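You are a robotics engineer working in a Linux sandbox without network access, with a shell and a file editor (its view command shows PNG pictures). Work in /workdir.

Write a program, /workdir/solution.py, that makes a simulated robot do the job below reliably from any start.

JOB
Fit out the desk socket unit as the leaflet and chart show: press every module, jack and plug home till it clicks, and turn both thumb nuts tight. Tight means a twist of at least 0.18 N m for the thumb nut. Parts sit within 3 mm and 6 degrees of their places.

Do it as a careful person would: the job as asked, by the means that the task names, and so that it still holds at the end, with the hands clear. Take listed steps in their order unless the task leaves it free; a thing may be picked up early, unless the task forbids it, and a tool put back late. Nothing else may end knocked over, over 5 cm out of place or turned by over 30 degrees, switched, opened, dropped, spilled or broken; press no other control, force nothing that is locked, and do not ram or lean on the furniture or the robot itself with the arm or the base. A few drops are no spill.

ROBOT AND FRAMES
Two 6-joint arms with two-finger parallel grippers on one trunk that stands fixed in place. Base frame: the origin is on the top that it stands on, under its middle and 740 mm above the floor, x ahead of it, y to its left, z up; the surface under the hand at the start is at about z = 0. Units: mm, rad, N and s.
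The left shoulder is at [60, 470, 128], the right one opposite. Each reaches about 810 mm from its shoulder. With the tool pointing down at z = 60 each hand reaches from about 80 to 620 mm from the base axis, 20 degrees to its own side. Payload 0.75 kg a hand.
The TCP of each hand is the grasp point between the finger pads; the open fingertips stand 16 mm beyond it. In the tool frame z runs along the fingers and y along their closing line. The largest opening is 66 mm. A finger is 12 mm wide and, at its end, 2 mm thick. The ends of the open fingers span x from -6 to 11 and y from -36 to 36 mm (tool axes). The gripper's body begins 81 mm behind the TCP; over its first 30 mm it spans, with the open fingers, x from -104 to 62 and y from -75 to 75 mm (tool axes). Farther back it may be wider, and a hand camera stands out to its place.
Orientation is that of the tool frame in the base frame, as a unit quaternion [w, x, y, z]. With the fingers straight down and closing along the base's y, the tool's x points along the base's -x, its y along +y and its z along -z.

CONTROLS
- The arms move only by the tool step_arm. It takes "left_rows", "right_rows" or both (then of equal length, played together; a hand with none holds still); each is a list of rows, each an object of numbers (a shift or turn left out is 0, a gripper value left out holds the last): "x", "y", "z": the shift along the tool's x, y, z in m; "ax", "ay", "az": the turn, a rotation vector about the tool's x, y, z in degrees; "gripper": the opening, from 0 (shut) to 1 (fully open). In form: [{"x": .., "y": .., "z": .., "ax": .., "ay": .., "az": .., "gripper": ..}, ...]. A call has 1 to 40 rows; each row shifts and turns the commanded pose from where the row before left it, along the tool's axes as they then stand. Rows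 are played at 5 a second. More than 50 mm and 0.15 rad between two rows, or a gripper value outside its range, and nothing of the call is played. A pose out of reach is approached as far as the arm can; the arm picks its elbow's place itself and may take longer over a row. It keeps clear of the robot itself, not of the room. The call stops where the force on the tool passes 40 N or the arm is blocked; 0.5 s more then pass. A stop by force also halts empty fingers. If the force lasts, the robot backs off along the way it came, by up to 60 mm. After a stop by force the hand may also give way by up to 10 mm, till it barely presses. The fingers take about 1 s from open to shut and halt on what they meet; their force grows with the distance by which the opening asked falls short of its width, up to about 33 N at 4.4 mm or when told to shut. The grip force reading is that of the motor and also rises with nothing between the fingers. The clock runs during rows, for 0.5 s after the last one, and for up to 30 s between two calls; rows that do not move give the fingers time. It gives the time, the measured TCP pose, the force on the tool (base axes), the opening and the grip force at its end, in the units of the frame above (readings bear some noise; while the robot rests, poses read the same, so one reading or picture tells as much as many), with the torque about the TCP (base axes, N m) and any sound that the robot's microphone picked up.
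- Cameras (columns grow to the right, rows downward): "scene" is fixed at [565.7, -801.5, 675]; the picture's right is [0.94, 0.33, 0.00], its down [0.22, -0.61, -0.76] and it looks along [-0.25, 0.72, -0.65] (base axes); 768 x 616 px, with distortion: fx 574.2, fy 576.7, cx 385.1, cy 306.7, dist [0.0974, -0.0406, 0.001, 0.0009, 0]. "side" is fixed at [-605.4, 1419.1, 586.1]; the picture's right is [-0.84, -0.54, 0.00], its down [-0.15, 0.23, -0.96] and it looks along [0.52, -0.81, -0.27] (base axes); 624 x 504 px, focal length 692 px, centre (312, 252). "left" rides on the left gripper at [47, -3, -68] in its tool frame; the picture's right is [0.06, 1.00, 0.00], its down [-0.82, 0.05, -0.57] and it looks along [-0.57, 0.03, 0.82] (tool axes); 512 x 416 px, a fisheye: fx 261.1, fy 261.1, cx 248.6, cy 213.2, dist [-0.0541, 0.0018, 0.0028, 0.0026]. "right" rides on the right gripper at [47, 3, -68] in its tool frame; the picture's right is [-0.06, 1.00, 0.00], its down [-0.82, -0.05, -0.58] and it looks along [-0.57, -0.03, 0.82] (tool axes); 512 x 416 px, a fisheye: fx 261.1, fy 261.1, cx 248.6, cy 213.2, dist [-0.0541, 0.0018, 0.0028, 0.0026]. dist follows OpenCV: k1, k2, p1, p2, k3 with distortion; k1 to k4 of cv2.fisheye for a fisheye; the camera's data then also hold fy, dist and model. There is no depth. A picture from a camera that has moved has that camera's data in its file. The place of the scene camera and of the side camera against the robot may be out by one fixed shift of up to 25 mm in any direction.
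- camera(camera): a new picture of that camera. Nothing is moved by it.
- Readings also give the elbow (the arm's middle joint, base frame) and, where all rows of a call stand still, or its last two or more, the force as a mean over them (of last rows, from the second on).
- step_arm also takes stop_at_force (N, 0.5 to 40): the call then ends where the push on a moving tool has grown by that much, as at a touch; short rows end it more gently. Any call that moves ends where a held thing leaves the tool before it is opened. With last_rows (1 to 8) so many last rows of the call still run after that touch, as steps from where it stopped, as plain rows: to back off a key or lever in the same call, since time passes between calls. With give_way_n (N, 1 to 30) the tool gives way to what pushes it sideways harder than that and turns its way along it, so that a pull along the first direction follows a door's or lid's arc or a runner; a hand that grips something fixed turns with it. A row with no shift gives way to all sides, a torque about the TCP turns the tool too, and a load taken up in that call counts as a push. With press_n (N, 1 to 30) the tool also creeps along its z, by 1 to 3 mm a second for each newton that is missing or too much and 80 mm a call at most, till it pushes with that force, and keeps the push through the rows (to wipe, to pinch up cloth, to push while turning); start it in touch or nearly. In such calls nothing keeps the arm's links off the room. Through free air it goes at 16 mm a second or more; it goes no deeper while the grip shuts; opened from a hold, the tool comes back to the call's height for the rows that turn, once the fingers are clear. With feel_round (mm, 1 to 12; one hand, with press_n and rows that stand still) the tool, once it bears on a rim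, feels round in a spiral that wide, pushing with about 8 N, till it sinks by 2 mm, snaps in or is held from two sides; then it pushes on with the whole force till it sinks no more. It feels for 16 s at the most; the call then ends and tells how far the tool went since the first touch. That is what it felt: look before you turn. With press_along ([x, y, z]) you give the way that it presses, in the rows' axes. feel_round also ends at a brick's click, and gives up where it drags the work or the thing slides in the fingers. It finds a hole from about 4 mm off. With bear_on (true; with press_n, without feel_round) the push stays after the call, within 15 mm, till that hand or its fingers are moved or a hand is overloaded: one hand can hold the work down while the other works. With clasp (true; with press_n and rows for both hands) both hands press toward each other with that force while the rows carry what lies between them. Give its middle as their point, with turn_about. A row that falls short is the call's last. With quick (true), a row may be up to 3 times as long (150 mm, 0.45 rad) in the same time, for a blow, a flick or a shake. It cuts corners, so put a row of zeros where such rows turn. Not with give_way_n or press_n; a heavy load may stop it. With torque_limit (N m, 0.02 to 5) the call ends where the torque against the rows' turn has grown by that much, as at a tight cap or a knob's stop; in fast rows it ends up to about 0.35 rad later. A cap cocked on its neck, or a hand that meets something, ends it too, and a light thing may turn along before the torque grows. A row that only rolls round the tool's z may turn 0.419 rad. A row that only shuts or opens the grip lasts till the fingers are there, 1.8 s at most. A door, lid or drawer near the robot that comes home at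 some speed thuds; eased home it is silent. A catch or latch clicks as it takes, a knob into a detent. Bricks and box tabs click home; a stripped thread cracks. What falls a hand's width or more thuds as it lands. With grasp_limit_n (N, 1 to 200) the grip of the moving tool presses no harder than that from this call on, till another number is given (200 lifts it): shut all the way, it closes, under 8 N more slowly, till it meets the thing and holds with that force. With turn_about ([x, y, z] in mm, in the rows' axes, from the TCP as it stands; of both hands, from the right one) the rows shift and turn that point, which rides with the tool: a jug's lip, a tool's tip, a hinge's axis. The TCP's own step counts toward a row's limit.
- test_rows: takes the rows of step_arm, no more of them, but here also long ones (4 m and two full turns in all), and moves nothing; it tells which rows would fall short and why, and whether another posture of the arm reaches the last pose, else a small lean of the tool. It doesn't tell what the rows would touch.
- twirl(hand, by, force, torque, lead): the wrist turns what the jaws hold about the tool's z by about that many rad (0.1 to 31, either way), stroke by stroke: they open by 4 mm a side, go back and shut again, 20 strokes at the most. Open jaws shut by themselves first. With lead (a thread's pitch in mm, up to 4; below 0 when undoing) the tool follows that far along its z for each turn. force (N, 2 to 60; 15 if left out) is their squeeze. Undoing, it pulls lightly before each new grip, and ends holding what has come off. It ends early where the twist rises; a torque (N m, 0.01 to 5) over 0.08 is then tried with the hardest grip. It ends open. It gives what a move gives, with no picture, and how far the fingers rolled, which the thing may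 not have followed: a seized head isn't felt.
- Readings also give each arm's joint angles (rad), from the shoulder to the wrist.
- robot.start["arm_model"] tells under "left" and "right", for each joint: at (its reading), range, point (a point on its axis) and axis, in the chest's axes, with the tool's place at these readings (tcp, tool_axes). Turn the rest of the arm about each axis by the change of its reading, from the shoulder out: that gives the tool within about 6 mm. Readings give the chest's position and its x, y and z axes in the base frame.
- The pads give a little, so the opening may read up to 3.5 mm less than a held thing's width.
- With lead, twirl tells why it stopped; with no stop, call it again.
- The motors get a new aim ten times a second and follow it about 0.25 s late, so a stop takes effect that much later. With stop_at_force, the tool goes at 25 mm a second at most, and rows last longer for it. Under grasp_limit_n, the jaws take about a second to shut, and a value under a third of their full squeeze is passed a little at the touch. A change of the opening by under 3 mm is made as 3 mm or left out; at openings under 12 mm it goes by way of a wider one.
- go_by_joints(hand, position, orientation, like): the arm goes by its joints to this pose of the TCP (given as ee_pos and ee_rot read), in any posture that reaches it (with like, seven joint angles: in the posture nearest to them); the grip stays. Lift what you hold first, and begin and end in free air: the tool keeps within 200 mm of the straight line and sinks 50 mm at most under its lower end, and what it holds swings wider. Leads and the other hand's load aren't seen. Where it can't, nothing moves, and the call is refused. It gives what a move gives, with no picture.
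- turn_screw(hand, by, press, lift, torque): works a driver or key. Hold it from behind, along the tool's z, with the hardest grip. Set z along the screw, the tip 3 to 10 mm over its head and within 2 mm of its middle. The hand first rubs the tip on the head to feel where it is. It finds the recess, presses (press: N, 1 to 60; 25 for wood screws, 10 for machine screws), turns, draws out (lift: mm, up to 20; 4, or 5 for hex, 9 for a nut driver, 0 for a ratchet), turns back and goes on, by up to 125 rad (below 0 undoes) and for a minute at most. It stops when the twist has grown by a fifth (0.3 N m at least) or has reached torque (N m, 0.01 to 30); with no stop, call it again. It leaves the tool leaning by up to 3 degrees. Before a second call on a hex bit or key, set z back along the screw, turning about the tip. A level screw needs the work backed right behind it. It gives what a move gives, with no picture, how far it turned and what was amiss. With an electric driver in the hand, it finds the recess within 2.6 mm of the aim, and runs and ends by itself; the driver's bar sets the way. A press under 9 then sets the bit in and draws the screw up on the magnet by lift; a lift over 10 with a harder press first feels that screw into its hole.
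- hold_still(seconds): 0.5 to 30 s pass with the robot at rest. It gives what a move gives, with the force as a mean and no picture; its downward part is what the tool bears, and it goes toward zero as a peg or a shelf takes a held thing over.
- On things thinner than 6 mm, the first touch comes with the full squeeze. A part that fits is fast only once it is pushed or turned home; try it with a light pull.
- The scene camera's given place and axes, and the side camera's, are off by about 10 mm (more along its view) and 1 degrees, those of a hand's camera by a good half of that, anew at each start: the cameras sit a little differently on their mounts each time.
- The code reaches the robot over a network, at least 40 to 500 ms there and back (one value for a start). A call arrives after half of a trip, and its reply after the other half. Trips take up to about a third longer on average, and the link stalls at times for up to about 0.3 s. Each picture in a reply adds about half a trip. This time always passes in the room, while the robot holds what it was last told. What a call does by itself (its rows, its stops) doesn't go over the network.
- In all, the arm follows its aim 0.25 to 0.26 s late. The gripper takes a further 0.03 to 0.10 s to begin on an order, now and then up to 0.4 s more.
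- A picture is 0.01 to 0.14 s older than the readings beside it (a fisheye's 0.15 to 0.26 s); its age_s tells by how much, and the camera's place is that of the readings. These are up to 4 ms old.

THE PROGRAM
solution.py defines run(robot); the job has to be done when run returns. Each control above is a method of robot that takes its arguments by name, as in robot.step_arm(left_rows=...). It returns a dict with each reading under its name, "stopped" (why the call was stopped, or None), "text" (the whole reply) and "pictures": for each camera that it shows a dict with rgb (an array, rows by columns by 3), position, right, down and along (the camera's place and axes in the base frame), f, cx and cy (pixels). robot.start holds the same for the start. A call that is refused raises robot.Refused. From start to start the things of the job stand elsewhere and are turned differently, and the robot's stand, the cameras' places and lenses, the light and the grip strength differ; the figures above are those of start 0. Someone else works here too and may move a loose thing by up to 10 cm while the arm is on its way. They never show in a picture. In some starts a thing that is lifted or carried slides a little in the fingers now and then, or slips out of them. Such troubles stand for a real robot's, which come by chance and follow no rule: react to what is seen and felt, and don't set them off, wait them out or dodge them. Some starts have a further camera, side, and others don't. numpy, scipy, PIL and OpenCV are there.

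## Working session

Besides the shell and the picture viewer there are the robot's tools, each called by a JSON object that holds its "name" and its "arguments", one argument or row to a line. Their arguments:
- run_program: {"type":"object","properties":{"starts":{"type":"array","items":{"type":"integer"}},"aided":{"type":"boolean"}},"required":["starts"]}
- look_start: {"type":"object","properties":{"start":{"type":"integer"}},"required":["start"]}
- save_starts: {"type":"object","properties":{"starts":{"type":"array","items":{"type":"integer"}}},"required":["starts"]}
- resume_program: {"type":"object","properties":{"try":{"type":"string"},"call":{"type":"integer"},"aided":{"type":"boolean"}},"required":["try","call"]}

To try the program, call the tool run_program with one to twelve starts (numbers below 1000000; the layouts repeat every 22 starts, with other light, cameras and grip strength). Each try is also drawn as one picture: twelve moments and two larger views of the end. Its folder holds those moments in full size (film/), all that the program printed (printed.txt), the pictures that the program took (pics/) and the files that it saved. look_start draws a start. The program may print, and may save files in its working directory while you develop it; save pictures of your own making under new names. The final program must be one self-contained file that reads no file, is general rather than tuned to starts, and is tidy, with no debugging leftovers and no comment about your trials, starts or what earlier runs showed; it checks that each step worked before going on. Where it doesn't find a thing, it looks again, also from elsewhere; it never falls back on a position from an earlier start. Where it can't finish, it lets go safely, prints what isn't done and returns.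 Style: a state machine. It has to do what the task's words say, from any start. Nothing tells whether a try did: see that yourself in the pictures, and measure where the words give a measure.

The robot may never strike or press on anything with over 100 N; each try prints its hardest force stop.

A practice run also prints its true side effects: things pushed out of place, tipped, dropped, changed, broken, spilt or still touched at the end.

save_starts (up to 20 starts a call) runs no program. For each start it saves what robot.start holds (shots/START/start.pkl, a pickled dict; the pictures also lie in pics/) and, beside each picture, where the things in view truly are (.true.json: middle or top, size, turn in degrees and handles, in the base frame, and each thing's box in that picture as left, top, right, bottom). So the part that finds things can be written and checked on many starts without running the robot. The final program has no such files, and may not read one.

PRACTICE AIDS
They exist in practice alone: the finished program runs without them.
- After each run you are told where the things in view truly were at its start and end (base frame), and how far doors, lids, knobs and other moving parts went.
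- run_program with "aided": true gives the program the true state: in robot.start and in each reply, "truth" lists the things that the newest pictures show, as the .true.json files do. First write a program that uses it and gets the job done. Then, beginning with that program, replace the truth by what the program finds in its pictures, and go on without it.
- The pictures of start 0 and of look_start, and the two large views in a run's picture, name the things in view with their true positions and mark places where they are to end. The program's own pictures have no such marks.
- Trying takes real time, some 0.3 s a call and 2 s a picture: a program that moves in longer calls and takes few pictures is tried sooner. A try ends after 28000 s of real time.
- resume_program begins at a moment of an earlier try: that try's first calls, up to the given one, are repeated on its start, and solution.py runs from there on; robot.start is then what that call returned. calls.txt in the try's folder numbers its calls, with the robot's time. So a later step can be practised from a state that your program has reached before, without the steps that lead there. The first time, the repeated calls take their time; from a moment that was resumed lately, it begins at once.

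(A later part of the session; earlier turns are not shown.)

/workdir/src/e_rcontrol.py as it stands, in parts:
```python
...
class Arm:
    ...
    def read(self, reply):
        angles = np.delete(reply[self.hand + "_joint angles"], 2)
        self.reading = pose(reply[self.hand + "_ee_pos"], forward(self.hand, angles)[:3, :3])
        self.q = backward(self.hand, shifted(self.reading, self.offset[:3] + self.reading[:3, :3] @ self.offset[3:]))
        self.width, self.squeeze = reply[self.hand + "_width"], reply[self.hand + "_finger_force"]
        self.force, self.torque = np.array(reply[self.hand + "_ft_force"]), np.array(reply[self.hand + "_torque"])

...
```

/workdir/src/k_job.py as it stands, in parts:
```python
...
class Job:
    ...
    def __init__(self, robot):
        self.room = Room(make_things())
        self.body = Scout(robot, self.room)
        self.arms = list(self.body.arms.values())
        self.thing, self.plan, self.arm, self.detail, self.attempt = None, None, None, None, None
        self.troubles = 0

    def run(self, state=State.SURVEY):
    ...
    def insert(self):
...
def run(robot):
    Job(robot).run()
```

```bash
cd /workdir; cat src/b_vision.py
```

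```text
# ---------------------------------------------------------------- pictures

TONES = 100
FAINT = 0.045


class View:
    """One picture, in logarithmic tones, with its lens. T is the camera's pose (x right, y down, z along)."""

    def __init__(self, picture):
        self.height, self.width = picture["rgb"].shape[:2]
        self.focal = np.array([picture["f"], picture.get("fy", picture["f"])], float)
        self.centre = np.array([picture["cx"], picture["cy"]], float)
        self.dist = np.array(picture.get("dist", np.zeros(5)), float)
        self.fisheye = picture.get("model") == "fisheye"
        u, _, vt = np.linalg.svd(np.array([picture["right"], picture["down"], picture["along"]], float).T)
        self.T = pose(picture["position"], u @ vt)
        tone = cv2.GaussianBlur(np.log1p(picture["rgb"].astype(np.float32) / 24), (0, 0), 0.6)
        self.tone = np.round(tone * TONES).astype(np.uint8)
        self.maps = None
        self.free = np.zeros((self.height, self.width), np.uint8)
        self.free[3:-3, 3:-3] = 1
        if self.fisheye:
            y, x = np.ogrid[:self.height, :self.width]
            self.free[np.hypot(x - self.centre[0], y - self.centre[1]) > 262] = 0

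    def pixels(self, P):
        """Pixels of points given in the camera's axes."""
        k = self.dist
        if self.fisheye:
            r = np.hypot(P[..., 0], P[..., 1]) + 1e-9
            t = np.arctan2(r, P[..., 2])
            s = np.minimum(t * t, 2.0)
            xy = P[..., :2] * (t * (1 + s * (k[0] + s * (k[1] + s * (k[2] + s * k[3])))) / r)[..., None]
        else:
            xy = P[..., :2] / np.maximum(P[..., 2:], 1.0)
            x, y = xy[..., 0], xy[..., 1]
            s = np.minimum(x * x + y * y, 1.2)
            gain = 1 + s * (k[0] + s * (k[1] + s * k[4]))
            xy = np.stack([x * gain + 2 * k[2] * x * y + k[3] * (s + 2 * x * x),
                           y * gain + 2 * k[3] * x * y + k[2] * (s + 2 * y * y)], -1)
        return xy * self.focal + self.centre

    def project(self, P):
        return self.pixels((np.asarray(P, float) - self.T[:3, 3]) @ self.T[:3, :3])

    def rays(self, uv):
        """Unit rays through pixels, in the outer axes."""
        uv = np.asarray(uv, float).reshape(-1, 1, 2)
        K = np.array([[self.focal[0], 0, self.centre[0]], [0, self.focal[1], self.centre[1]], [0, 0, 1]])
        undo = cv2.fisheye.undistortPoints if self.fisheye else cv2.undistortPoints
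        xy = undo(uv, K, self.dist).reshape(-1, 2)
        return unit(np.c_[xy, np.ones(len(xy))]) @ self.T[:3, :3].T

    def on_plane(self, uv, z):
        d = self.rays(uv)
        return self.T[:3, 3] + d * ((z - self.T[2, 3]) / np.minimum(d[:, 2], -1e-3))[:, None]

    def is_free(self, uv):
        u = np.clip(uv[..., 0] + 0.5, 0, self.width - 1).astype(int)
        v = np.clip(uv[..., 1] + 0.5, 0, self.height - 1).astype(int)
        return self.free[v, u] > 0


def sample(image, uv):
    """Bilinear values of an image at pixels of any array shape."""
    flat = np.asarray(uv, np.float32).reshape(-1, 2)
    n = len(flat)
    padded = np.zeros((-(-max(n, 1) // 256) * 256, 2), np.float32)
    padded[:n] = flat
    out = cv2.remap(image, padded.reshape(-1, 256, 2), None, cv2.INTER_LINEAR, borderMode=cv2.BORDER_REPLICATE)
    return out.reshape(len(padded), -1)[:n].reshape(uv.shape[:-1] + image.shape[2:]).astype(np.float32)


# ---------------------------------------------------------------- shapes

SHARP, CONTOUR, CREASE = range(3)


def box_corners(boxes):
    return np.stack([boxes[:, pick, (0, 1, 2)] for pick in np.ndindex(2, 2, 2)], 1)


class Shape:
    """A rigid thing: points on its edges for finding it, and boxes that fill it.

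    A sharp edge shows when either of its faces does, a contour when just one does, a crease when both do."""

    def __init__(self, pitch):
        self.pitch = pitch
        self.rows, self.boxes, self.cores = [], [], []
        self.face, self.marked, self.rocker = None, None, False

    def edge(self, a, b, n1, n2=None, weight=1.0, style=SHARP):
        a, b = np.array(a, float), np.array(b, float)
        n = max(1, round(norm(b - a) / self.pitch))
        for i in range(n):
            self.rows.append(np.r_[a + (b - a) * (i + 0.5) / n, unit(b - a), n1, n1 if n2 is None else n2, weight, style])

    def solid(self, lo, hi, inset=0.2):
        self.boxes.append(np.array([lo, hi], float))
        self.cores.append(self.boxes[-1] + [[inset], [-inset]])

    def box(self, lo, hi, skip=(), solid=True, radius=0.0, weight=1.0):
        """A box with its twelve edges, less those of the faces named in skip (as "-z")."""
        corners = np.array([lo, hi], float) + [[radius], [-radius]]
        for axis in range(3):
            i, j = [k for k in range(3) if k != axis]
            for si, sj in ((0, 0), (0, 1), (1, 0), (1, 1)):
                if "-+"[si] + "xyz"[i] in skip or "-+"[sj] + "xyz"[j] in skip:
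                    continue
                ends = corners.copy()
                ends[:, i], ends[:, j] = corners[si, i], corners[sj, j]
                n1, n2 = np.eye(3)[i] * (2 * si - 1), np.eye(3)[j] * (2 * sj - 1)
                if not radius:
                    self.edge(*ends, n1, n2, weight)
                    continue
                fan = [n1 * math.cos(a) + n2 * math.sin(a) for a in np.linspace(0, math.pi / 2, 7)]
                for k in (1, 3, 5):
                    self.edge(*(ends + radius * fan[k]), fan[k - 1], fan[k + 1], weight, CONTOUR)
                self.edge(*(ends + radius * fan[3]), n1, n2, weight * 0.3, CREASE)
        if solid:
            self.solid(lo, hi, 0.2 + 0.33 * radius)

    def block(self, sx, sy, z0, z1, **options):
        self.box((-sx / 2, -sy / 2, z0), (sx / 2, sy / 2, z1), **options)

    def outline(self, points, normal, weight=1.0):
        for a, b in zip(points, np.roll(points, -1, axis=0)):
            self.edge(a, b, normal, weight=weight)

    def rectangle(self, x, y, z, sx, sy, weight=1.0, up=1):
        self.outline([(x + i * sx / 2, y + j * sy / 2, z) for i, j in ((-1, -1), (1, -1), (1, 1), (-1, 1))], EZ * up, weight)

    def circle(self, x, y, z, diameter, weight=1.0, up=1, rim=False):
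        n = max(12, round(math.pi * diameter / self.pitch))
        for a in (np.arange(n) + 0.5) * 2 * math.pi / n:
            out = rot_z(a)[:, 0]
            self.rows.append(np.r_[np.array([x, y, z]) + out * diameter / 2, np.cross(EZ, out), EZ * up,
                                   out if rim else EZ * up, weight, SHARP])

    def cylinder(self, x, y, z0, z1, diameter, rims=(1, -1), weight=1.0):
        for up in rims:
            self.circle(x, y, z1 if up > 0 else z0, diameter, weight, up, rim=True)
        step = 2 * math.pi / (24 if diameter > 10 else 12)
        for a in np.arange(0, 2 * math.pi - 1e-6, step):
            p = np.array([x, y, 0]) + rot_z(a)[:, 0] * diameter / 2
            self.edge(p + EZ * z0, p + EZ * z1, rot_z(a - step / 2)[:, 0], rot_z(a + step / 2)[:, 0], weight, CONTOUR)
        for a in (0.25, 0.6, 0.97, 1.32) if diameter > 10 else (0.785,):
            u, v = math.cos(a) * diameter / 2, math.sin(a) * diameter / 2
            self.solid((x - u, y - v, z0), (x + u, y + v, z1))

    def done(self):
        rows = np.array(self.rows)
        self.points, self.tangents, self.n1, self.n2 = (rows[:, i:i + 3].copy() for i in (0, 3, 6, 9))
        self.weights, self.styles = rows[:, 12].copy(), rows[:, 13].astype(int)
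        self.boxes, self.cores = np.array(self.boxes), np.array(self.cores)
        self.lo, self.hi = self.boxes[:, 0].min(0), self.boxes[:, 1].max(0)
        self.middle, self.radius = (self.lo + self.hi) / 2, norm(self.hi - self.lo) / 2
        self.corners = box_corners(self.boxes).reshape(-1, 3)
        sizes = self.boxes[:, 1] - self.boxes[:, 0]
        pick = np.searchsorted(np.cumsum(sizes.prod(1)), (np.arange(60) + 0.5) / 60 * sizes.prod(1).sum())
        scatter = np.outer(np.arange(60), (0.8192, 0.6710, 0.5497)) % 1 - 0.5
        self.inner = self.boxes.mean(1)[pick] + scatter * np.maximum(sizes[pick] - 3, 0)
        del self.rows
        return self

    def facing(self, eye):
        """Which edge points are turned to an eye given in the shape's axes."""
        d = unit(eye - self.points)
        c1, c2 = (d * self.n1).sum(1), (d * self.n2).sum(1)
        return np.choose(self.styles, [np.maximum(c1, c2) > 0.08, (c1 > 0) != (c2 > 0), np.minimum(c1, c2) > 0.15])


def joined(parts, reach):
    """One shape from the edges near the origin of several, given as (shape, pose) and square to each other."""
    whole = Shape(2)
    for shape, T in parts:
        R = T[:3, :3].T
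        rows = np.c_[apply(T, shape.points), shape.tangents @ R, shape.n1 @ R, shape.n2 @ R, shape.weights * shape.pitch / 2, shape.styles]
        whole.rows += list(rows[norm(rows[:, :3], axis=1) < reach])
        whole.boxes += list(np.sort(apply(T, shape.boxes), axis=1))
        whole.cores += list(np.sort(apply(T, shape.cores), axis=1))
    return whole.done()


def shaded(eye, points, boxes):
    """Which points have one of the boxes between them and the eye (all in the same axes)."""
    if not len(points):
        return np.zeros(0, bool)
    d = (points - eye).astype(np.float32)
    d[np.abs(d) < 1e-6] = 1e-6
    near, far = np.zeros((len(points), len(boxes)), np.float32), np.ones((len(points), len(boxes)), np.float32)
    lo, hi = (boxes[:, 0] - eye).astype(np.float32), (boxes[:, 1] - eye).astype(np.float32)
    for k in range(3):
        t0, t1 = lo[:, k] / d[:, k:k + 1], hi[:, k] / d[:, k:k + 1]
        near, far = np.maximum(near, np.minimum(t0, t1)), np.minimum(far, np.maximum(t0, t1))
    return (near < far).any(1)


def in_sight(view, points, others):
    """Those of the other things, given as (shape, pose), that are near the lines from the camera to the points."""
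    if not len(points) or not others:
        return []
    middle, eye = points.mean(0), view.T[:3, 3]
    line = middle - eye
    centres = np.array([T[:3, :3] @ shape.middle + T[:3, 3] for shape, T in others]) - eye
    off = norm(centres - np.clip(centres @ line / (line @ line), 0, 1)[:, None] * line, axis=1) - norm(points - middle, axis=1).max()
    return [other for other, distance in zip(others, off) if distance < other[0].radius]


def hidden(view, points, others):
    """Which points lie behind one of the other things."""
    out = np.zeros(len(points), bool)
    for shape, T in in_sight(view, points, others):
        back = inv(T)
        eye, local = apply(back, view.T[:3, 3]), apply(back, points)
        maybe = np.flatnonzero(shaded(eye, local, np.array([[shape.lo - 1, shape.hi + 1]])))
        out[maybe] |= shaded(eye, local[maybe], shape.cores)
    return out


def seen_points(view, shape, T, others=(), most=600):
    """Indices of the edge points of a shape at T that the view shows."""
    eye = apply(inv(T), view.T[:3, 3])
    index = np.flatnonzero(shape.facing(eye))
    index = index[view.is_free(view.project(apply(T, shape.points[index])))]
    if len(index) > most:
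        index = index[np.linspace(0, len(index) - 1, most).astype(int)]
    index = index[~shaded(eye, shape.points[index], shape.cores)]
    return index[~hidden(view, apply(T, shape.points[index]), others)]


# ---------------------------------------------------------------- fitting a shape to the edges of pictures

class Edges:
    """The steps of brightness that a view has across the edges of a shape at one pose."""

    def __init__(self, view, shape, T, index, reach):
        self.view = view
        local = shape.points[index]
        P = apply(T, local)
        uv = view.project(P)
        along = view.project(P + shape.tangents[index] @ T[:3, :3].T * 0.2) - uv
        length = norm(along, axis=1)
        along /= length[:, None] + 1e-9
        self.local, self.uv, self.across = local, uv, along[:, ::-1] * (1, -1)
        self.weight = shape.weights[index] * np.minimum(length * 5 * shape.pitch / 2, 1.0)
        self.index = index
        half = int(math.ceil(reach / 0.75)) + 2
        steps = np.arange(-half, half + 1) * 0.75
        grid = uv[:, None] + self.across[:, None] * steps[:, None]
        profile = sum(sample(view.tone, grid + along[:, None] * s) for s in (-1.2, 0, 1.2)) / (3 * TONES)
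        slope = norm(profile[:, 2:] - profile[:, :-2], axis=2) * (view.is_free(grid[:, 1:-1]))
        a, b, c = slope[:, :-2], slope[:, 1:-1], slope[:, 2:]
        peak = np.where((b > a) & (b >= c) & (a > 0) & (c > 0), b, 0)
        offset = steps[2:-2] + 0.75 * np.clip(0.5 * (a - c) / np.minimum(a - 2 * b + c, -1e-6), -0.5, 0.5)
        best = np.argsort(-peak, axis=1)[:, :4]
        self.offset = np.take_along_axis(offset, best, 1)
        strength = np.take_along_axis(peak, best, 1) ** 2
        self.strength = strength / (strength + FAINT ** 2)

    def misfit(self, T, spread):
        """For each point: the way to the likeliest step (pixels), how sure that is, and the pixels' gradient."""
        P = apply(T, self.local)
        uv = self.view.project(P)
        gap = self.offset - ((uv - self.uv) * self.across).sum(1)[:, None]
        trust = self.strength / (1 + (gap / spread) ** 2) ** 2
        pick = trust.argmax(1)[:, None]
        gradient = ((self.view.project(P + np.eye(3)[:, None] * 0.1) - uv) * self.across).sum(2).T * 10
        return np.take_along_axis(gap, pick, 1)[:, 0], np.take_along_axis(trust, pick, 1)[:, 0], gradient, P


class Fit:
    """A fitted pose with its score (0 to 1), the weight of edge seen and the information in the pictures."""

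    def __init__(self, T, score=0.0, seen=0.0, information=None):
        self.T, self.score, self.seen, self.information, self.merit = T, score, seen, information, 0.0


def fit_shape(views, shape, T, firmness, others=(), reaches=(6, 3, 2), anchor=None, most=600):
    """Move a shape from T until its edges lie on those of the views.

    firmness is the information (6 x 6, for a nudge of the pose) that ties it to anchor."""
    anchor = T if anchor is None else anchor
    fit = Fit(T)
    for reach in reaches:
        sets = [Edges(v, shape, T, seen_points(v, shape, T, others, most), reach) for v in views]
        sets = [e for e in sets if len(e.local) > 5]
        if not sets:
            return Fit(T)
        for spread in (reach * 0.7, reach * 0.5, max(reach * 0.35, 0.8)):
            H, g, hit, total = np.zeros((6, 6)), np.zeros(6), 0.0, 0.0
            for edges in sets:
                gap, trust, gradient, P = edges.misfit(T, spread)
                J = np.c_[gradient, np.cross(P - T[:3, 3], gradient)]
                w = trust * edges.weight / max(spread, 1.0) ** 2
                H += J.T @ (J * w[:, None])
                g += J.T @ (gap * w)
                hit, total = hit + (trust * edges.weight).sum(), total + edges.weight.sum()
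            T = nudged(T, np.linalg.solve(H + firmness, g + firmness @ difference(anchor, T)))
        fit = Fit(T, hit / max(total, 1e-6), total, H)
    return fit


def firm(shift, turn, R=np.eye(3), lever=(0, 0, 0)):
    """Information for standard deviations in mm and degrees along the axes R, at a point that lies at lever from the origin."""
    sd = np.r_[np.broadcast_to(shift, 3), np.radians(np.broadcast_to(turn, 3))]
    carry = np.eye(6)
    carry[:3, 3:] = np.cross(np.eye(3), lever).T
    carry = np.kron(np.eye(2), R.T) @ carry
    return carry.T @ np.diag(1 / sd ** 2) @ carry


# ---------------------------------------------------------------- searching for a shape

def edge_maps(view):
    """For eight directions, how much of an edge runs that way near each pixel of the picture at half size."""
    if view.maps is None:
        gx, gy = (cv2.Sobel(view.tone, cv2.CV_32F, i, 1 - i, scale=0.19 / TONES) for i in (1, 0))
        xx, yy, xy = (gx * gx).sum(2), (gy * gy).sum(2), (gx * gy).sum(2)
        power = xx + yy
        level = power / (power + (1.3 * FAINT) ** 2) * view.free
        c, s = (xx - yy) / (power + 1e-9), 2 * xy / (power + 1e-9)
        maps = [cv2.GaussianBlur(level * (np.maximum(c * math.cos(a) + s * math.sin(a), 0) ** 2 - 0.15), (0, 0), 1.2)[::2, ::2]
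                for a in circle_steps(45)]
        view.maps = np.clip(np.array(maps) * 127, -127, 127).astype(np.int8)
    return view.maps


def scan(views, shape, T, shifts, others=(), most=70):
    """How well a shape's outline lies on the edges of the views at each of many shifts from T."""
    scores, total = np.zeros(len(shifts)), 1e-6
    for view in views:
        maps, index = edge_maps(view), seen_points(view, shape, T, others, most)
        P = apply(T, shape.points[index])
        along = view.project(P + shape.tangents[index] @ T[:3, :3].T * 0.2) - view.project(P)
        weight = shape.weights[index] * np.minimum(norm(along, axis=1) * 2.5 * shape.pitch, 1.0)
        way = np.round(np.arctan2(-along[:, 0], along[:, 1]) / (math.pi / 8)).astype(int) % 8
        local, moves = (a.astype(np.float32) for a in (apply(inv(view.T), P), shifts @ view.T[:3, :3]))
        for i in range(0, len(shifts), 400):
            uv = (view.pixels(local + moves[i:i + 400, None]) / 2 + 0.5).astype(int)
            scores[i:i + 400] += maps[way, np.clip(uv[..., 1], 0, maps.shape[1] - 1), np.clip(uv[..., 0], 0, maps.shape[2] - 1)] @ weight
        total += 127 * weight.sum()
    return scores / total


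def level_shifts(reach, step, reach_y=None):
    """A square grid of shifts along x and y."""
    xs, ys = (np.arange(-(r // step), r // step + 1) * step for r in (reach, reach_y or reach))
    return np.stack(np.meshgrid(xs, ys, [0.0]), -1).reshape(-1, 3)


def best_starts(views, shape, poses, shifts, count, others=(), most=70, apart=4.0):
    """The few poses, unlike each other, that the scans of the given ones rate best."""
    rated = []
    for T in poses:
        scores = scan(views, shape, T, shifts, others, most)
        rated += [(scores[i], shifted(T, shifts[i])) for i in np.argsort(-scores)[:1 + len(shifts) // 100]]
    starts = []
    for _, T in sorted(rated, key=lambda r: -r[0]):
        if len(starts) < count and all(np.abs(apply(T, shape.corners) - apply(S, shape.corners)).max() > apart for S in starts):
            starts.append(T)
    return starts


def best_fit(views, shape, starts, firmness, others=(), **options):
    return max((fit_shape(views, shape, T, firmness, others, **options) for T in starts), key=lambda fit: fit.score)


def turned(T, point, degrees):
    """T turned about the upright through a point, by each of some angles."""
    return pose(point, rot_z(rad(degrees))) @ pose(-np.asarray(point)) @ T


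# ---------------------------------------------------------------- colours

# Red less green, blue less green and brightness, in logarithmic tones against the table's: each a mean and a spread.
COLOURS = {"table": ((0, 0, -0.1), (0.025, 0.028, 0.35)), "white": ((-0.035, 0.08, 0.12), (0.025, 0.03, 0.25)),
           "grey": ((-0.06, 0.125, -0.25), (0.025, 0.03, 0.25)), "red": ((0.66, 0.05, -0.6), (0.18, 0.06, 0.3)),
           "black": ((-0.04, 0.1, -0.95), (0.03, 0.045, 0.35)), "yellow": ((0.14, -0.62, -0.15), (0.07, 0.24, 0.3)),
           "orange": ((0.46, -0.35, -0.3), (0.08, 0.16, 0.28)), "green": ((-0.5, -0.24, -0.48), (0.19, 0.12, 0.3)),
           "purple": ((0.21, 0.6, -0.32), (0.07, 0.16, 0.28))}
NEUTRAL = ("white", "grey", "black")


def tints(view, uv):
    tone = sample(view.tone, uv) / TONES
    return np.stack([tone[..., 0] - tone[..., 1], tone[..., 2] - tone[..., 1], tone.mean(-1)], -1)


def colour_shares(view, uv):
    """For pixels, how likely each colour is: a dict of arrays."""
    tint = tints(view, uv) - view.table
    odds = {name: np.exp(-0.5 * (((tint - mean) / spread) ** 2).sum(-1)) for name, (mean, spread) in COLOURS.items()}
    total = sum(odds.values()) + 0.003
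    shares = {name: value / total for name, value in odds.items()}
    plain = sum(shares[name] for name in NEUTRAL)
    return {name: 0.45 * plain + 0.55 * share if name in NEUTRAL else share for name, share in shares.items()}
```

```bash
cd /workdir; cat > build.py <<'EOF'
"""python build.py final|dev [resume] : writes solution.py"""
import sys,glob,re
mode=sys.argv[1]
if mode=='dev':
    extra=sys.argv[2] if len(sys.argv)>2 else ''
    open('solution.py','w').write("import sys; sys.path.insert(0,'/workdir/exp')\nimport dev\nfrom lib import *\ndef run(robot): dev.run(robot%s)\n"%(','+extra if extra else ''))
else:
    text=open('src/0_head.py').read()+''.join(open(f).read() for f in sorted(glob.glob('src/[a-y]_*.py')))
    text=''.join(l for l in text.splitlines(True) if not re.match(r'\s*(log|show)\(',l))
    compile(text,'solution.py','exec')
    open('solution.py','w').write(text); print(len(text.splitlines()),'lines')
EOF
cat > src/0_head.py <<'EOF'
"""Fits out the desk socket unit: modules, jacks, top frame, thumb nuts, safety plug and charger, dongles.

The hands' cameras first look at the unit from several postures, which tells how the arms' readings err, and then at the
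whole table, where each part is found by its colour and edges. A planner picks for each part the hand, the grasp and any
hand-over or regrasp that brings it upright over its seat; it is felt into the hole, pushed till it clicks and then looked at.
Job, at the end of the file, is the state machine."""
EOF
sed -i 's/        self.troubles = 0$/        self.reached, self.reason, self.troubles = None, None, 0/' src/k_job.py
python build.py dev; cat solution.py; python -c "
import sys; sys.path.insert(0,'exp'); import dev"; ls runs | tail -3
```

```text
import sys; sys.path.insert(0,'/workdir/exp')
import dev
from lib import *
def run(robot): dev.run(robot)
026_start35
026_start4
026_start7
```

{"name": "run_program", "arguments": {
  "starts": [0]
}}

```text
start 0: the program ran to its end; ended at 2554 s after 818 calls; force stops 2, the hardest at 42 N; side effects: none; picture: runs/027_start0/film.png
truly, at the start (base frame, mm): top frame middle [445.0, -15.0, 17.0], turned -90.0 degrees; switch module middle [444.0, -270.0, 24.0], turned -92.0 degrees; socket module middle [434.0, 233.0, 21.0], turned 162.0 degrees; socket module middle [464.0, -457.0, 21.0], turned 51.0 degrees; charging module middle [73.0, 151.0, 21.0], turned -139.0 degrees; jack carrier middle [453.0, -371.0, 21.0], turned -135.0 degrees; jack carrier middle [415.0, 333.0, 21.0], turned 125.0 degrees; blank module middle [104.0, 253.0, 21.0], turned -152.0 degrees; network jack middle [339.0, 371.0, 9.0], turned 66.0 degrees; video jack middle [292.0, 197.0, 9.0], turned 101.0 degrees; network jack middle [198.0, 174.0, 9.0], turned 64.0 degrees; audio jack middle [142.0, -95.0, 9.0], turned -145.0 degrees; memory stick middle [235.0, 5.0, 40.0], turned -90.0 degrees; receiver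 dongle middle [283.0, -248.0, 4.0], turned 116.0 degrees; video dongle middle [235.0, -95.0, 50.0], turned -90.0 degrees; phone charger middle [322.0, -352.0, 12.0], turned 32.0 degrees
truly, at the end (base frame, mm): top frame middle [345.0, -16.0, 43.0], turned -90.0 degrees; switch module middle [345.0, 129.0, 32.0], turned 90.0 degrees; socket module middle [345.0, 81.0, 29.0], turned -90.0 degrees; socket module middle [345.0, 33.0, 29.0], turned -90.0 degrees; charging module middle [345.0, -15.0, 29.0], turned -90.0 degrees; jack carrier middle [345.0, -63.0, 29.0], turned -90.0 degrees; jack carrier middle [345.0, -111.0, 29.0], turned -90.0 degrees; blank module middle [345.0, -159.0, 29.0], turned 90.0 degrees; network jack middle [356.0, -111.0, 47.0], turned -90.0 degrees; video jack middle [357.0, -63.0, 47.0], turned 90.0 degrees; network jack middle [334.0, -111.0, 47.0], turned 90.0 degrees; audio jack middle [334.0, -63.0, 47.0], turned -90.0 degrees; memory stick middle [356.0, -15.0, 66.0], turned -90.0 degrees; receiver dongle middle [285.0, -14.0, 4.0], turned -52.0 degrees; video dongle middle [356.0, -63.0, 87.0], turned -89.0 degrees; phone charger middle [345.0, 81.0, 63.0], turned -90.0 degrees
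Not done: receiver
```

```bash
cd /workdir/runs/027_start0; wc log.txt; head -150 log.txt | cut -c1-170
```

```text
 1243 11861 57290 log.txt
0 0 1 SURVEY None
1 4 1    off r [-2.5 -0.5 0.5]
2 7 1    off l [-0.3 -0.1 6.8]
3 7 3 cal left 0.79 [12.8 -27.0 4.0]
4 15 3    off l [-0.5 -0.7 -1.5]
5 15 3 cal left 0.77 [1.8 0.5 0.9]
6 20 3    off l [1.9 -1.1 2.5]
7 20 3 cal left 0.74 [-0.8 -1.0 -0.3]
8 27 3    off l [0.6 0.2 -3.1]
9 27 3 cal left 0.62 [-0.8 -0.5 -0.8]
10 35 3    off l [-1.5 1.1 1.4]
11 35 4 cal left 0.68 [-0.6 0.6 -0.5]
12 39 4    off l [0.7 -1.0 1.8]
13 39 4 cal left 0.72 [-0.2 -0.6 -0.1]
14 44 4    off l [0.6 -0.5 -2.4]
15 44 4 cal left 0.67 [0.5 0.1 0.8]
15 44 4 fingers 0.74
16 50 4    off l [-2.9 0.8 0.9]
18 53 4    off l [-0.4 0.6 -1.7]
20 58 5    off l [1.0 0.4 0.4]
22 62 5    off l [-0.9 -1.1 -1.2]
24 66 5    off l [-0.2 -0.5 -1.1]
26 70 5    off l [-0.1 1.6 2.0]
28 74 5    off l [1.6 -2.3 -0.7]
30 78 5    off l [-0.1 2.8 0.4]
32 82 5    off l [-1.1 -2.9 -3.3]
33 86 5    off r [4.0 -0.6 2.8]
34 86 6 cal right 0.74 [-1.2 -17.7 -4.4]
35 93 6    off r [-1.5 -0.0 -1.4]
36 93 6 cal right 0.78 [6.5 -3.2 -0.4]
37 98 6    off r [1.3 1.9 0.5]
38 98 7 cal right 0.75 [-1.5 0.5 -0.3]
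39 106 7    off r [1.1 -2.0 -0.9]
40 106 7 cal right 0.63 [-1.8 0.7 -1.5]
41 112 7    off r [-1.9 0.4 3.4]
42 112 7 cal right 0.79 [-0.1 0.4 0.6]
43 116 7    off r [0.1 1.9 -3.0]
44 116 7 cal right 0.77 [-0.5 0.4 0.3]
45 121 7    off r [2.1 -2.9 -0.7]
46 121 8 cal right 0.70 [0.1 1.0 0.8]
46 121 8 fingers 0.72
47 126 8    off r [-2.2 1.1 0.7]
49 130 8    off r [-0.0 1.6 -1.0]
51 134 8    off r [0.1 0.6 0.1]
53 138 8    off r [-0.1 -0.8 -0.4]
55 143 8    off r [-1.6 -2.0 -1.5]
57 147 8    off r [1.7 -1.6 0.1]
59 150 8    off r [2.3 1.5 0.5]
61 154 8    off r [-1.3 -1.3 0.7]
62 154 10 board 0.74
62 154 10 board 0.86
62 154 17 unit [345.9 -11.2 0.0] ()
62 154 17 seek 30 ()
62 154 17 CHOOSE None
62 154 17 APPROACH charging module
62 154 17   pick 2.9 left site 38.5 46.8 open 62.8 tilt 30 [72.0 152.3 20.3]
63 168 17    off r [-0.3 1.1 -2.1]
64 172 17    off l [0.5 1.1 2.4]
65 172 18   lying 0.82 0.66 [-0.1 0.0 -0.0 0.0 -0.1 0.0]
65 172 18 TAKE charging module
65 172 18   pick 2.7 left site 38.5 46.8 open 62.8 tilt 30 [71.8 152.3 20.3]
66 175 18    off l [1.6 -1.4 0.4]
67 175 18   lying 0.85 0.72 [-0.4 0.3 0.2 0.0 0.0 0.1]
68 178 18    off l [-0.5 0.7 -0.5]
68 178 18   reached [-0.2 0.9 0.4] [0.4 -0.1 -0.6]
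69 180 18   shut 46.4 46.8 [-0.1 -0.6 -0.5]
70 183 18    off l [-0.9 0.4 -2.0]
71 183 18   load 0.81 [-0.3 0.0 -0.2] [-0.1 -0.3 -0.1] 46.4
71 183 18 DECIDE charging module
71 183 18   next 2.1 left tilt 31
71 183 18 INSERT charging module
72 188 18    off l [1.1 1.9 0.3]
73 190 18    off l [-0.7 -1.6 0.4]
74 190 18   load 0.59 [0.2 0.0 -0.2] [-0.1 0.2 0.0] 46.4
74 190 18   place 0.77 258 [-0.5 0.1 0.0]
75 193 18    off l [-1.2 1.2 -1.6]
75 193 18   over [-1.7 2.2 30.4] [-0.5 0.9 0.0]
76 201 18     TEXT the left tool went since the first touch: [-0.6, 0.5, -28.8] | heard: snap | stopped in row 3 (left hand): it sank and bears again, or is held from two
76 201 18   felt [0.7 -0.2 0.6] [-0.2 -0.3 1.1]
78 206 18    off l [0.1 -1.7 10.1]
78 206 18 INSPECT charging module
79 206 18   place 0.76 376 [-0.3 0.3 0.1]
79 206 18   seated 0.74 0.82 [0.0 0.4 0.6 0.6 -0.1 0.0]
80 209 18    off l [0.6 -1.9 -0.5]
80 209 18 CHOOSE charging module
80 209 18 APPROACH white socket
80 209 18   pick 0.2 left site 38.5 46.8 open 62.8 tilt 1 [433.0 237.5 21.6]
81 213 18    off l [-1.3 2.2 0.5]
82 213 18   lying 0.83 0.70 [-0.4 -0.1 0.0 0.0 0.1 -0.0]
82 213 18 TAKE white socket
82 213 18   pick 0.1 left site 38.5 46.8 open 62.8 tilt 1 [432.7 237.4 21.7]
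83 216 18    off l [2.4 1.0 1.9]
84 216 19   lying 0.81 0.67 [-0.5 0.3 -0.1 0.2 0.2 0.0]
85 219 19    off l [-1.6 -0.2 -1.1]
85 219 19   reached [0.7 1.4 1.1] [-0.7 1.3 -1.1]
86 221 19   shut 46.4 46.8 [-1.0 -0.1 -0.8]
87 224 19    off l [-0.2 0.0 -1.6]
88 224 19   load 0.50 [0.1 -0.0 0.3] [-0.0 -0.0 0.0] 46.4
88 224 19 DECIDE white socket
88 224 19   next 0.1 left tilt 0
88 224 19 INSERT white socket
90 237 19    off l [2.1 -0.7 1.9]
91 240 19    off l [-1.3 -0.2 0.4]
92 240 19   load 0.57 [0.1 -0.1 -0.4] [0.1 0.2 -0.0] 46.4
92 240 19   place 0.73 260 [-0.2 -0.6 0.0]
93 242 19    off l [-0.7 -0.4 0.9]
93 242 19   over [-1.3 0.3 32.8] [-0.6 0.8 0.0]
94 254 19     TEXT the left tool went since the first touch: [-1.1, 3.1, -30.7] | heard: snap | stopped in row 3 (left hand): it sank and bears again, or is held from two
94 254 19   felt [1.2 -0.2 -0.5] [2.4 -3.2 6.4]
96 258 19    off l [0.9 -2.1 7.9]
96 258 19 INSPECT white socket
97 258 19   place 0.72 322 [-0.1 -0.5 0.1]
97 258 19   seated 0.76 0.71 [-0.0 0.1 0.4 -0.3 0.1 -0.0]
98 262 19    off l [0.1 0.8 0.2]
98 262 19 CHOOSE white socket
98 262 19 APPROACH blank module
98 262 19   pick 5.8 left site 38.5 46.8 open 62.8 tilt 15 [102.3 254.7 20.5]
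99 265 19    off l [1.1 -1.1 0.9]
100 265 19   lying 0.78 0.63 [-0.4 0.3 -0.5 1.8 -0.3 -0.4]
100 265 19 TAKE blank module
100 265 19   pick 5.5 left site 38.5 46.8 open 62.8 tilt 14 [101.7 254.4 20.0]
101 269 19    off l [-0.3 0.3 0.9]
102 269 20   lying 0.78 0.58 [-0.5 0.1 0.1 -0.6 0.2 0.2]
103 272 20    off l [-0.3 0.3 -0.7]
103 272 20   reached [0.1 -0.4 0.7] [0.6 -0.8 0.3]
104 274 20   shut 45.7 46.8 [-0.3 -1.5 0.5]
105 277 20    off l [-0.5 1.1 0.8]
106 277 20   load 0.74 [-0.5 0.0 0.1] [-0.2 -1.3 -0.1] 45.7
106 277 20 DECIDE blank module
106 277 20   next 5.0 left tilt 14
106 277 20 SET_DOWN blank module
106 277 20   down at [160.0 60.0 21.0] [0.0 0.0 1.0]
107 281 20    off l [1.5 -2.2 -0.4]
108 281 20   load 0.61 [-0.1 0.0 -0.2] [-0.1 -0.1 0.0] 45.7
109 284 20    off l [-0.6 1.0 -1.2]
110 287 20    off l [-0.1 0.4 0.7]
110 287 20   down [-0.2 0.4 -0.3] [0.4 -1.6 0.2]
112 291 20    off l [0.1 0.3 0.1]
113 294 20    off l [-0.4 0.5 -0.1]
113 294 20 CHOOSE blank module
113 294 20 APPROACH blank module
113 294 20   pick 1.7 right site 38.5 46.8 open 62.8 tilt 15 [159.8 60.4 21.0]
114 301 20    off l [0.3 1.2 -1.1]
115 306 20    off r [0.3 -0.8 0.6]
116 306 20   lying 0.85 0.75 [0.9 0.7 -0.1 0.0 -0.1 0.1]
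116 306 20 TAKE blank module
116 306 20   pick 1.6 right site 38.5 46.8 open 62.8 tilt 15 [160.7 61.1 20.9]
117 309 20    off r [1.2 -1.0 -3.2]
118 309 20   lying 0.84 0.72 [-0.1 -0.7 0.1 -0.0 -0.0 0.0]
119 312 20    off r [1.5 0.9 1.7]
```

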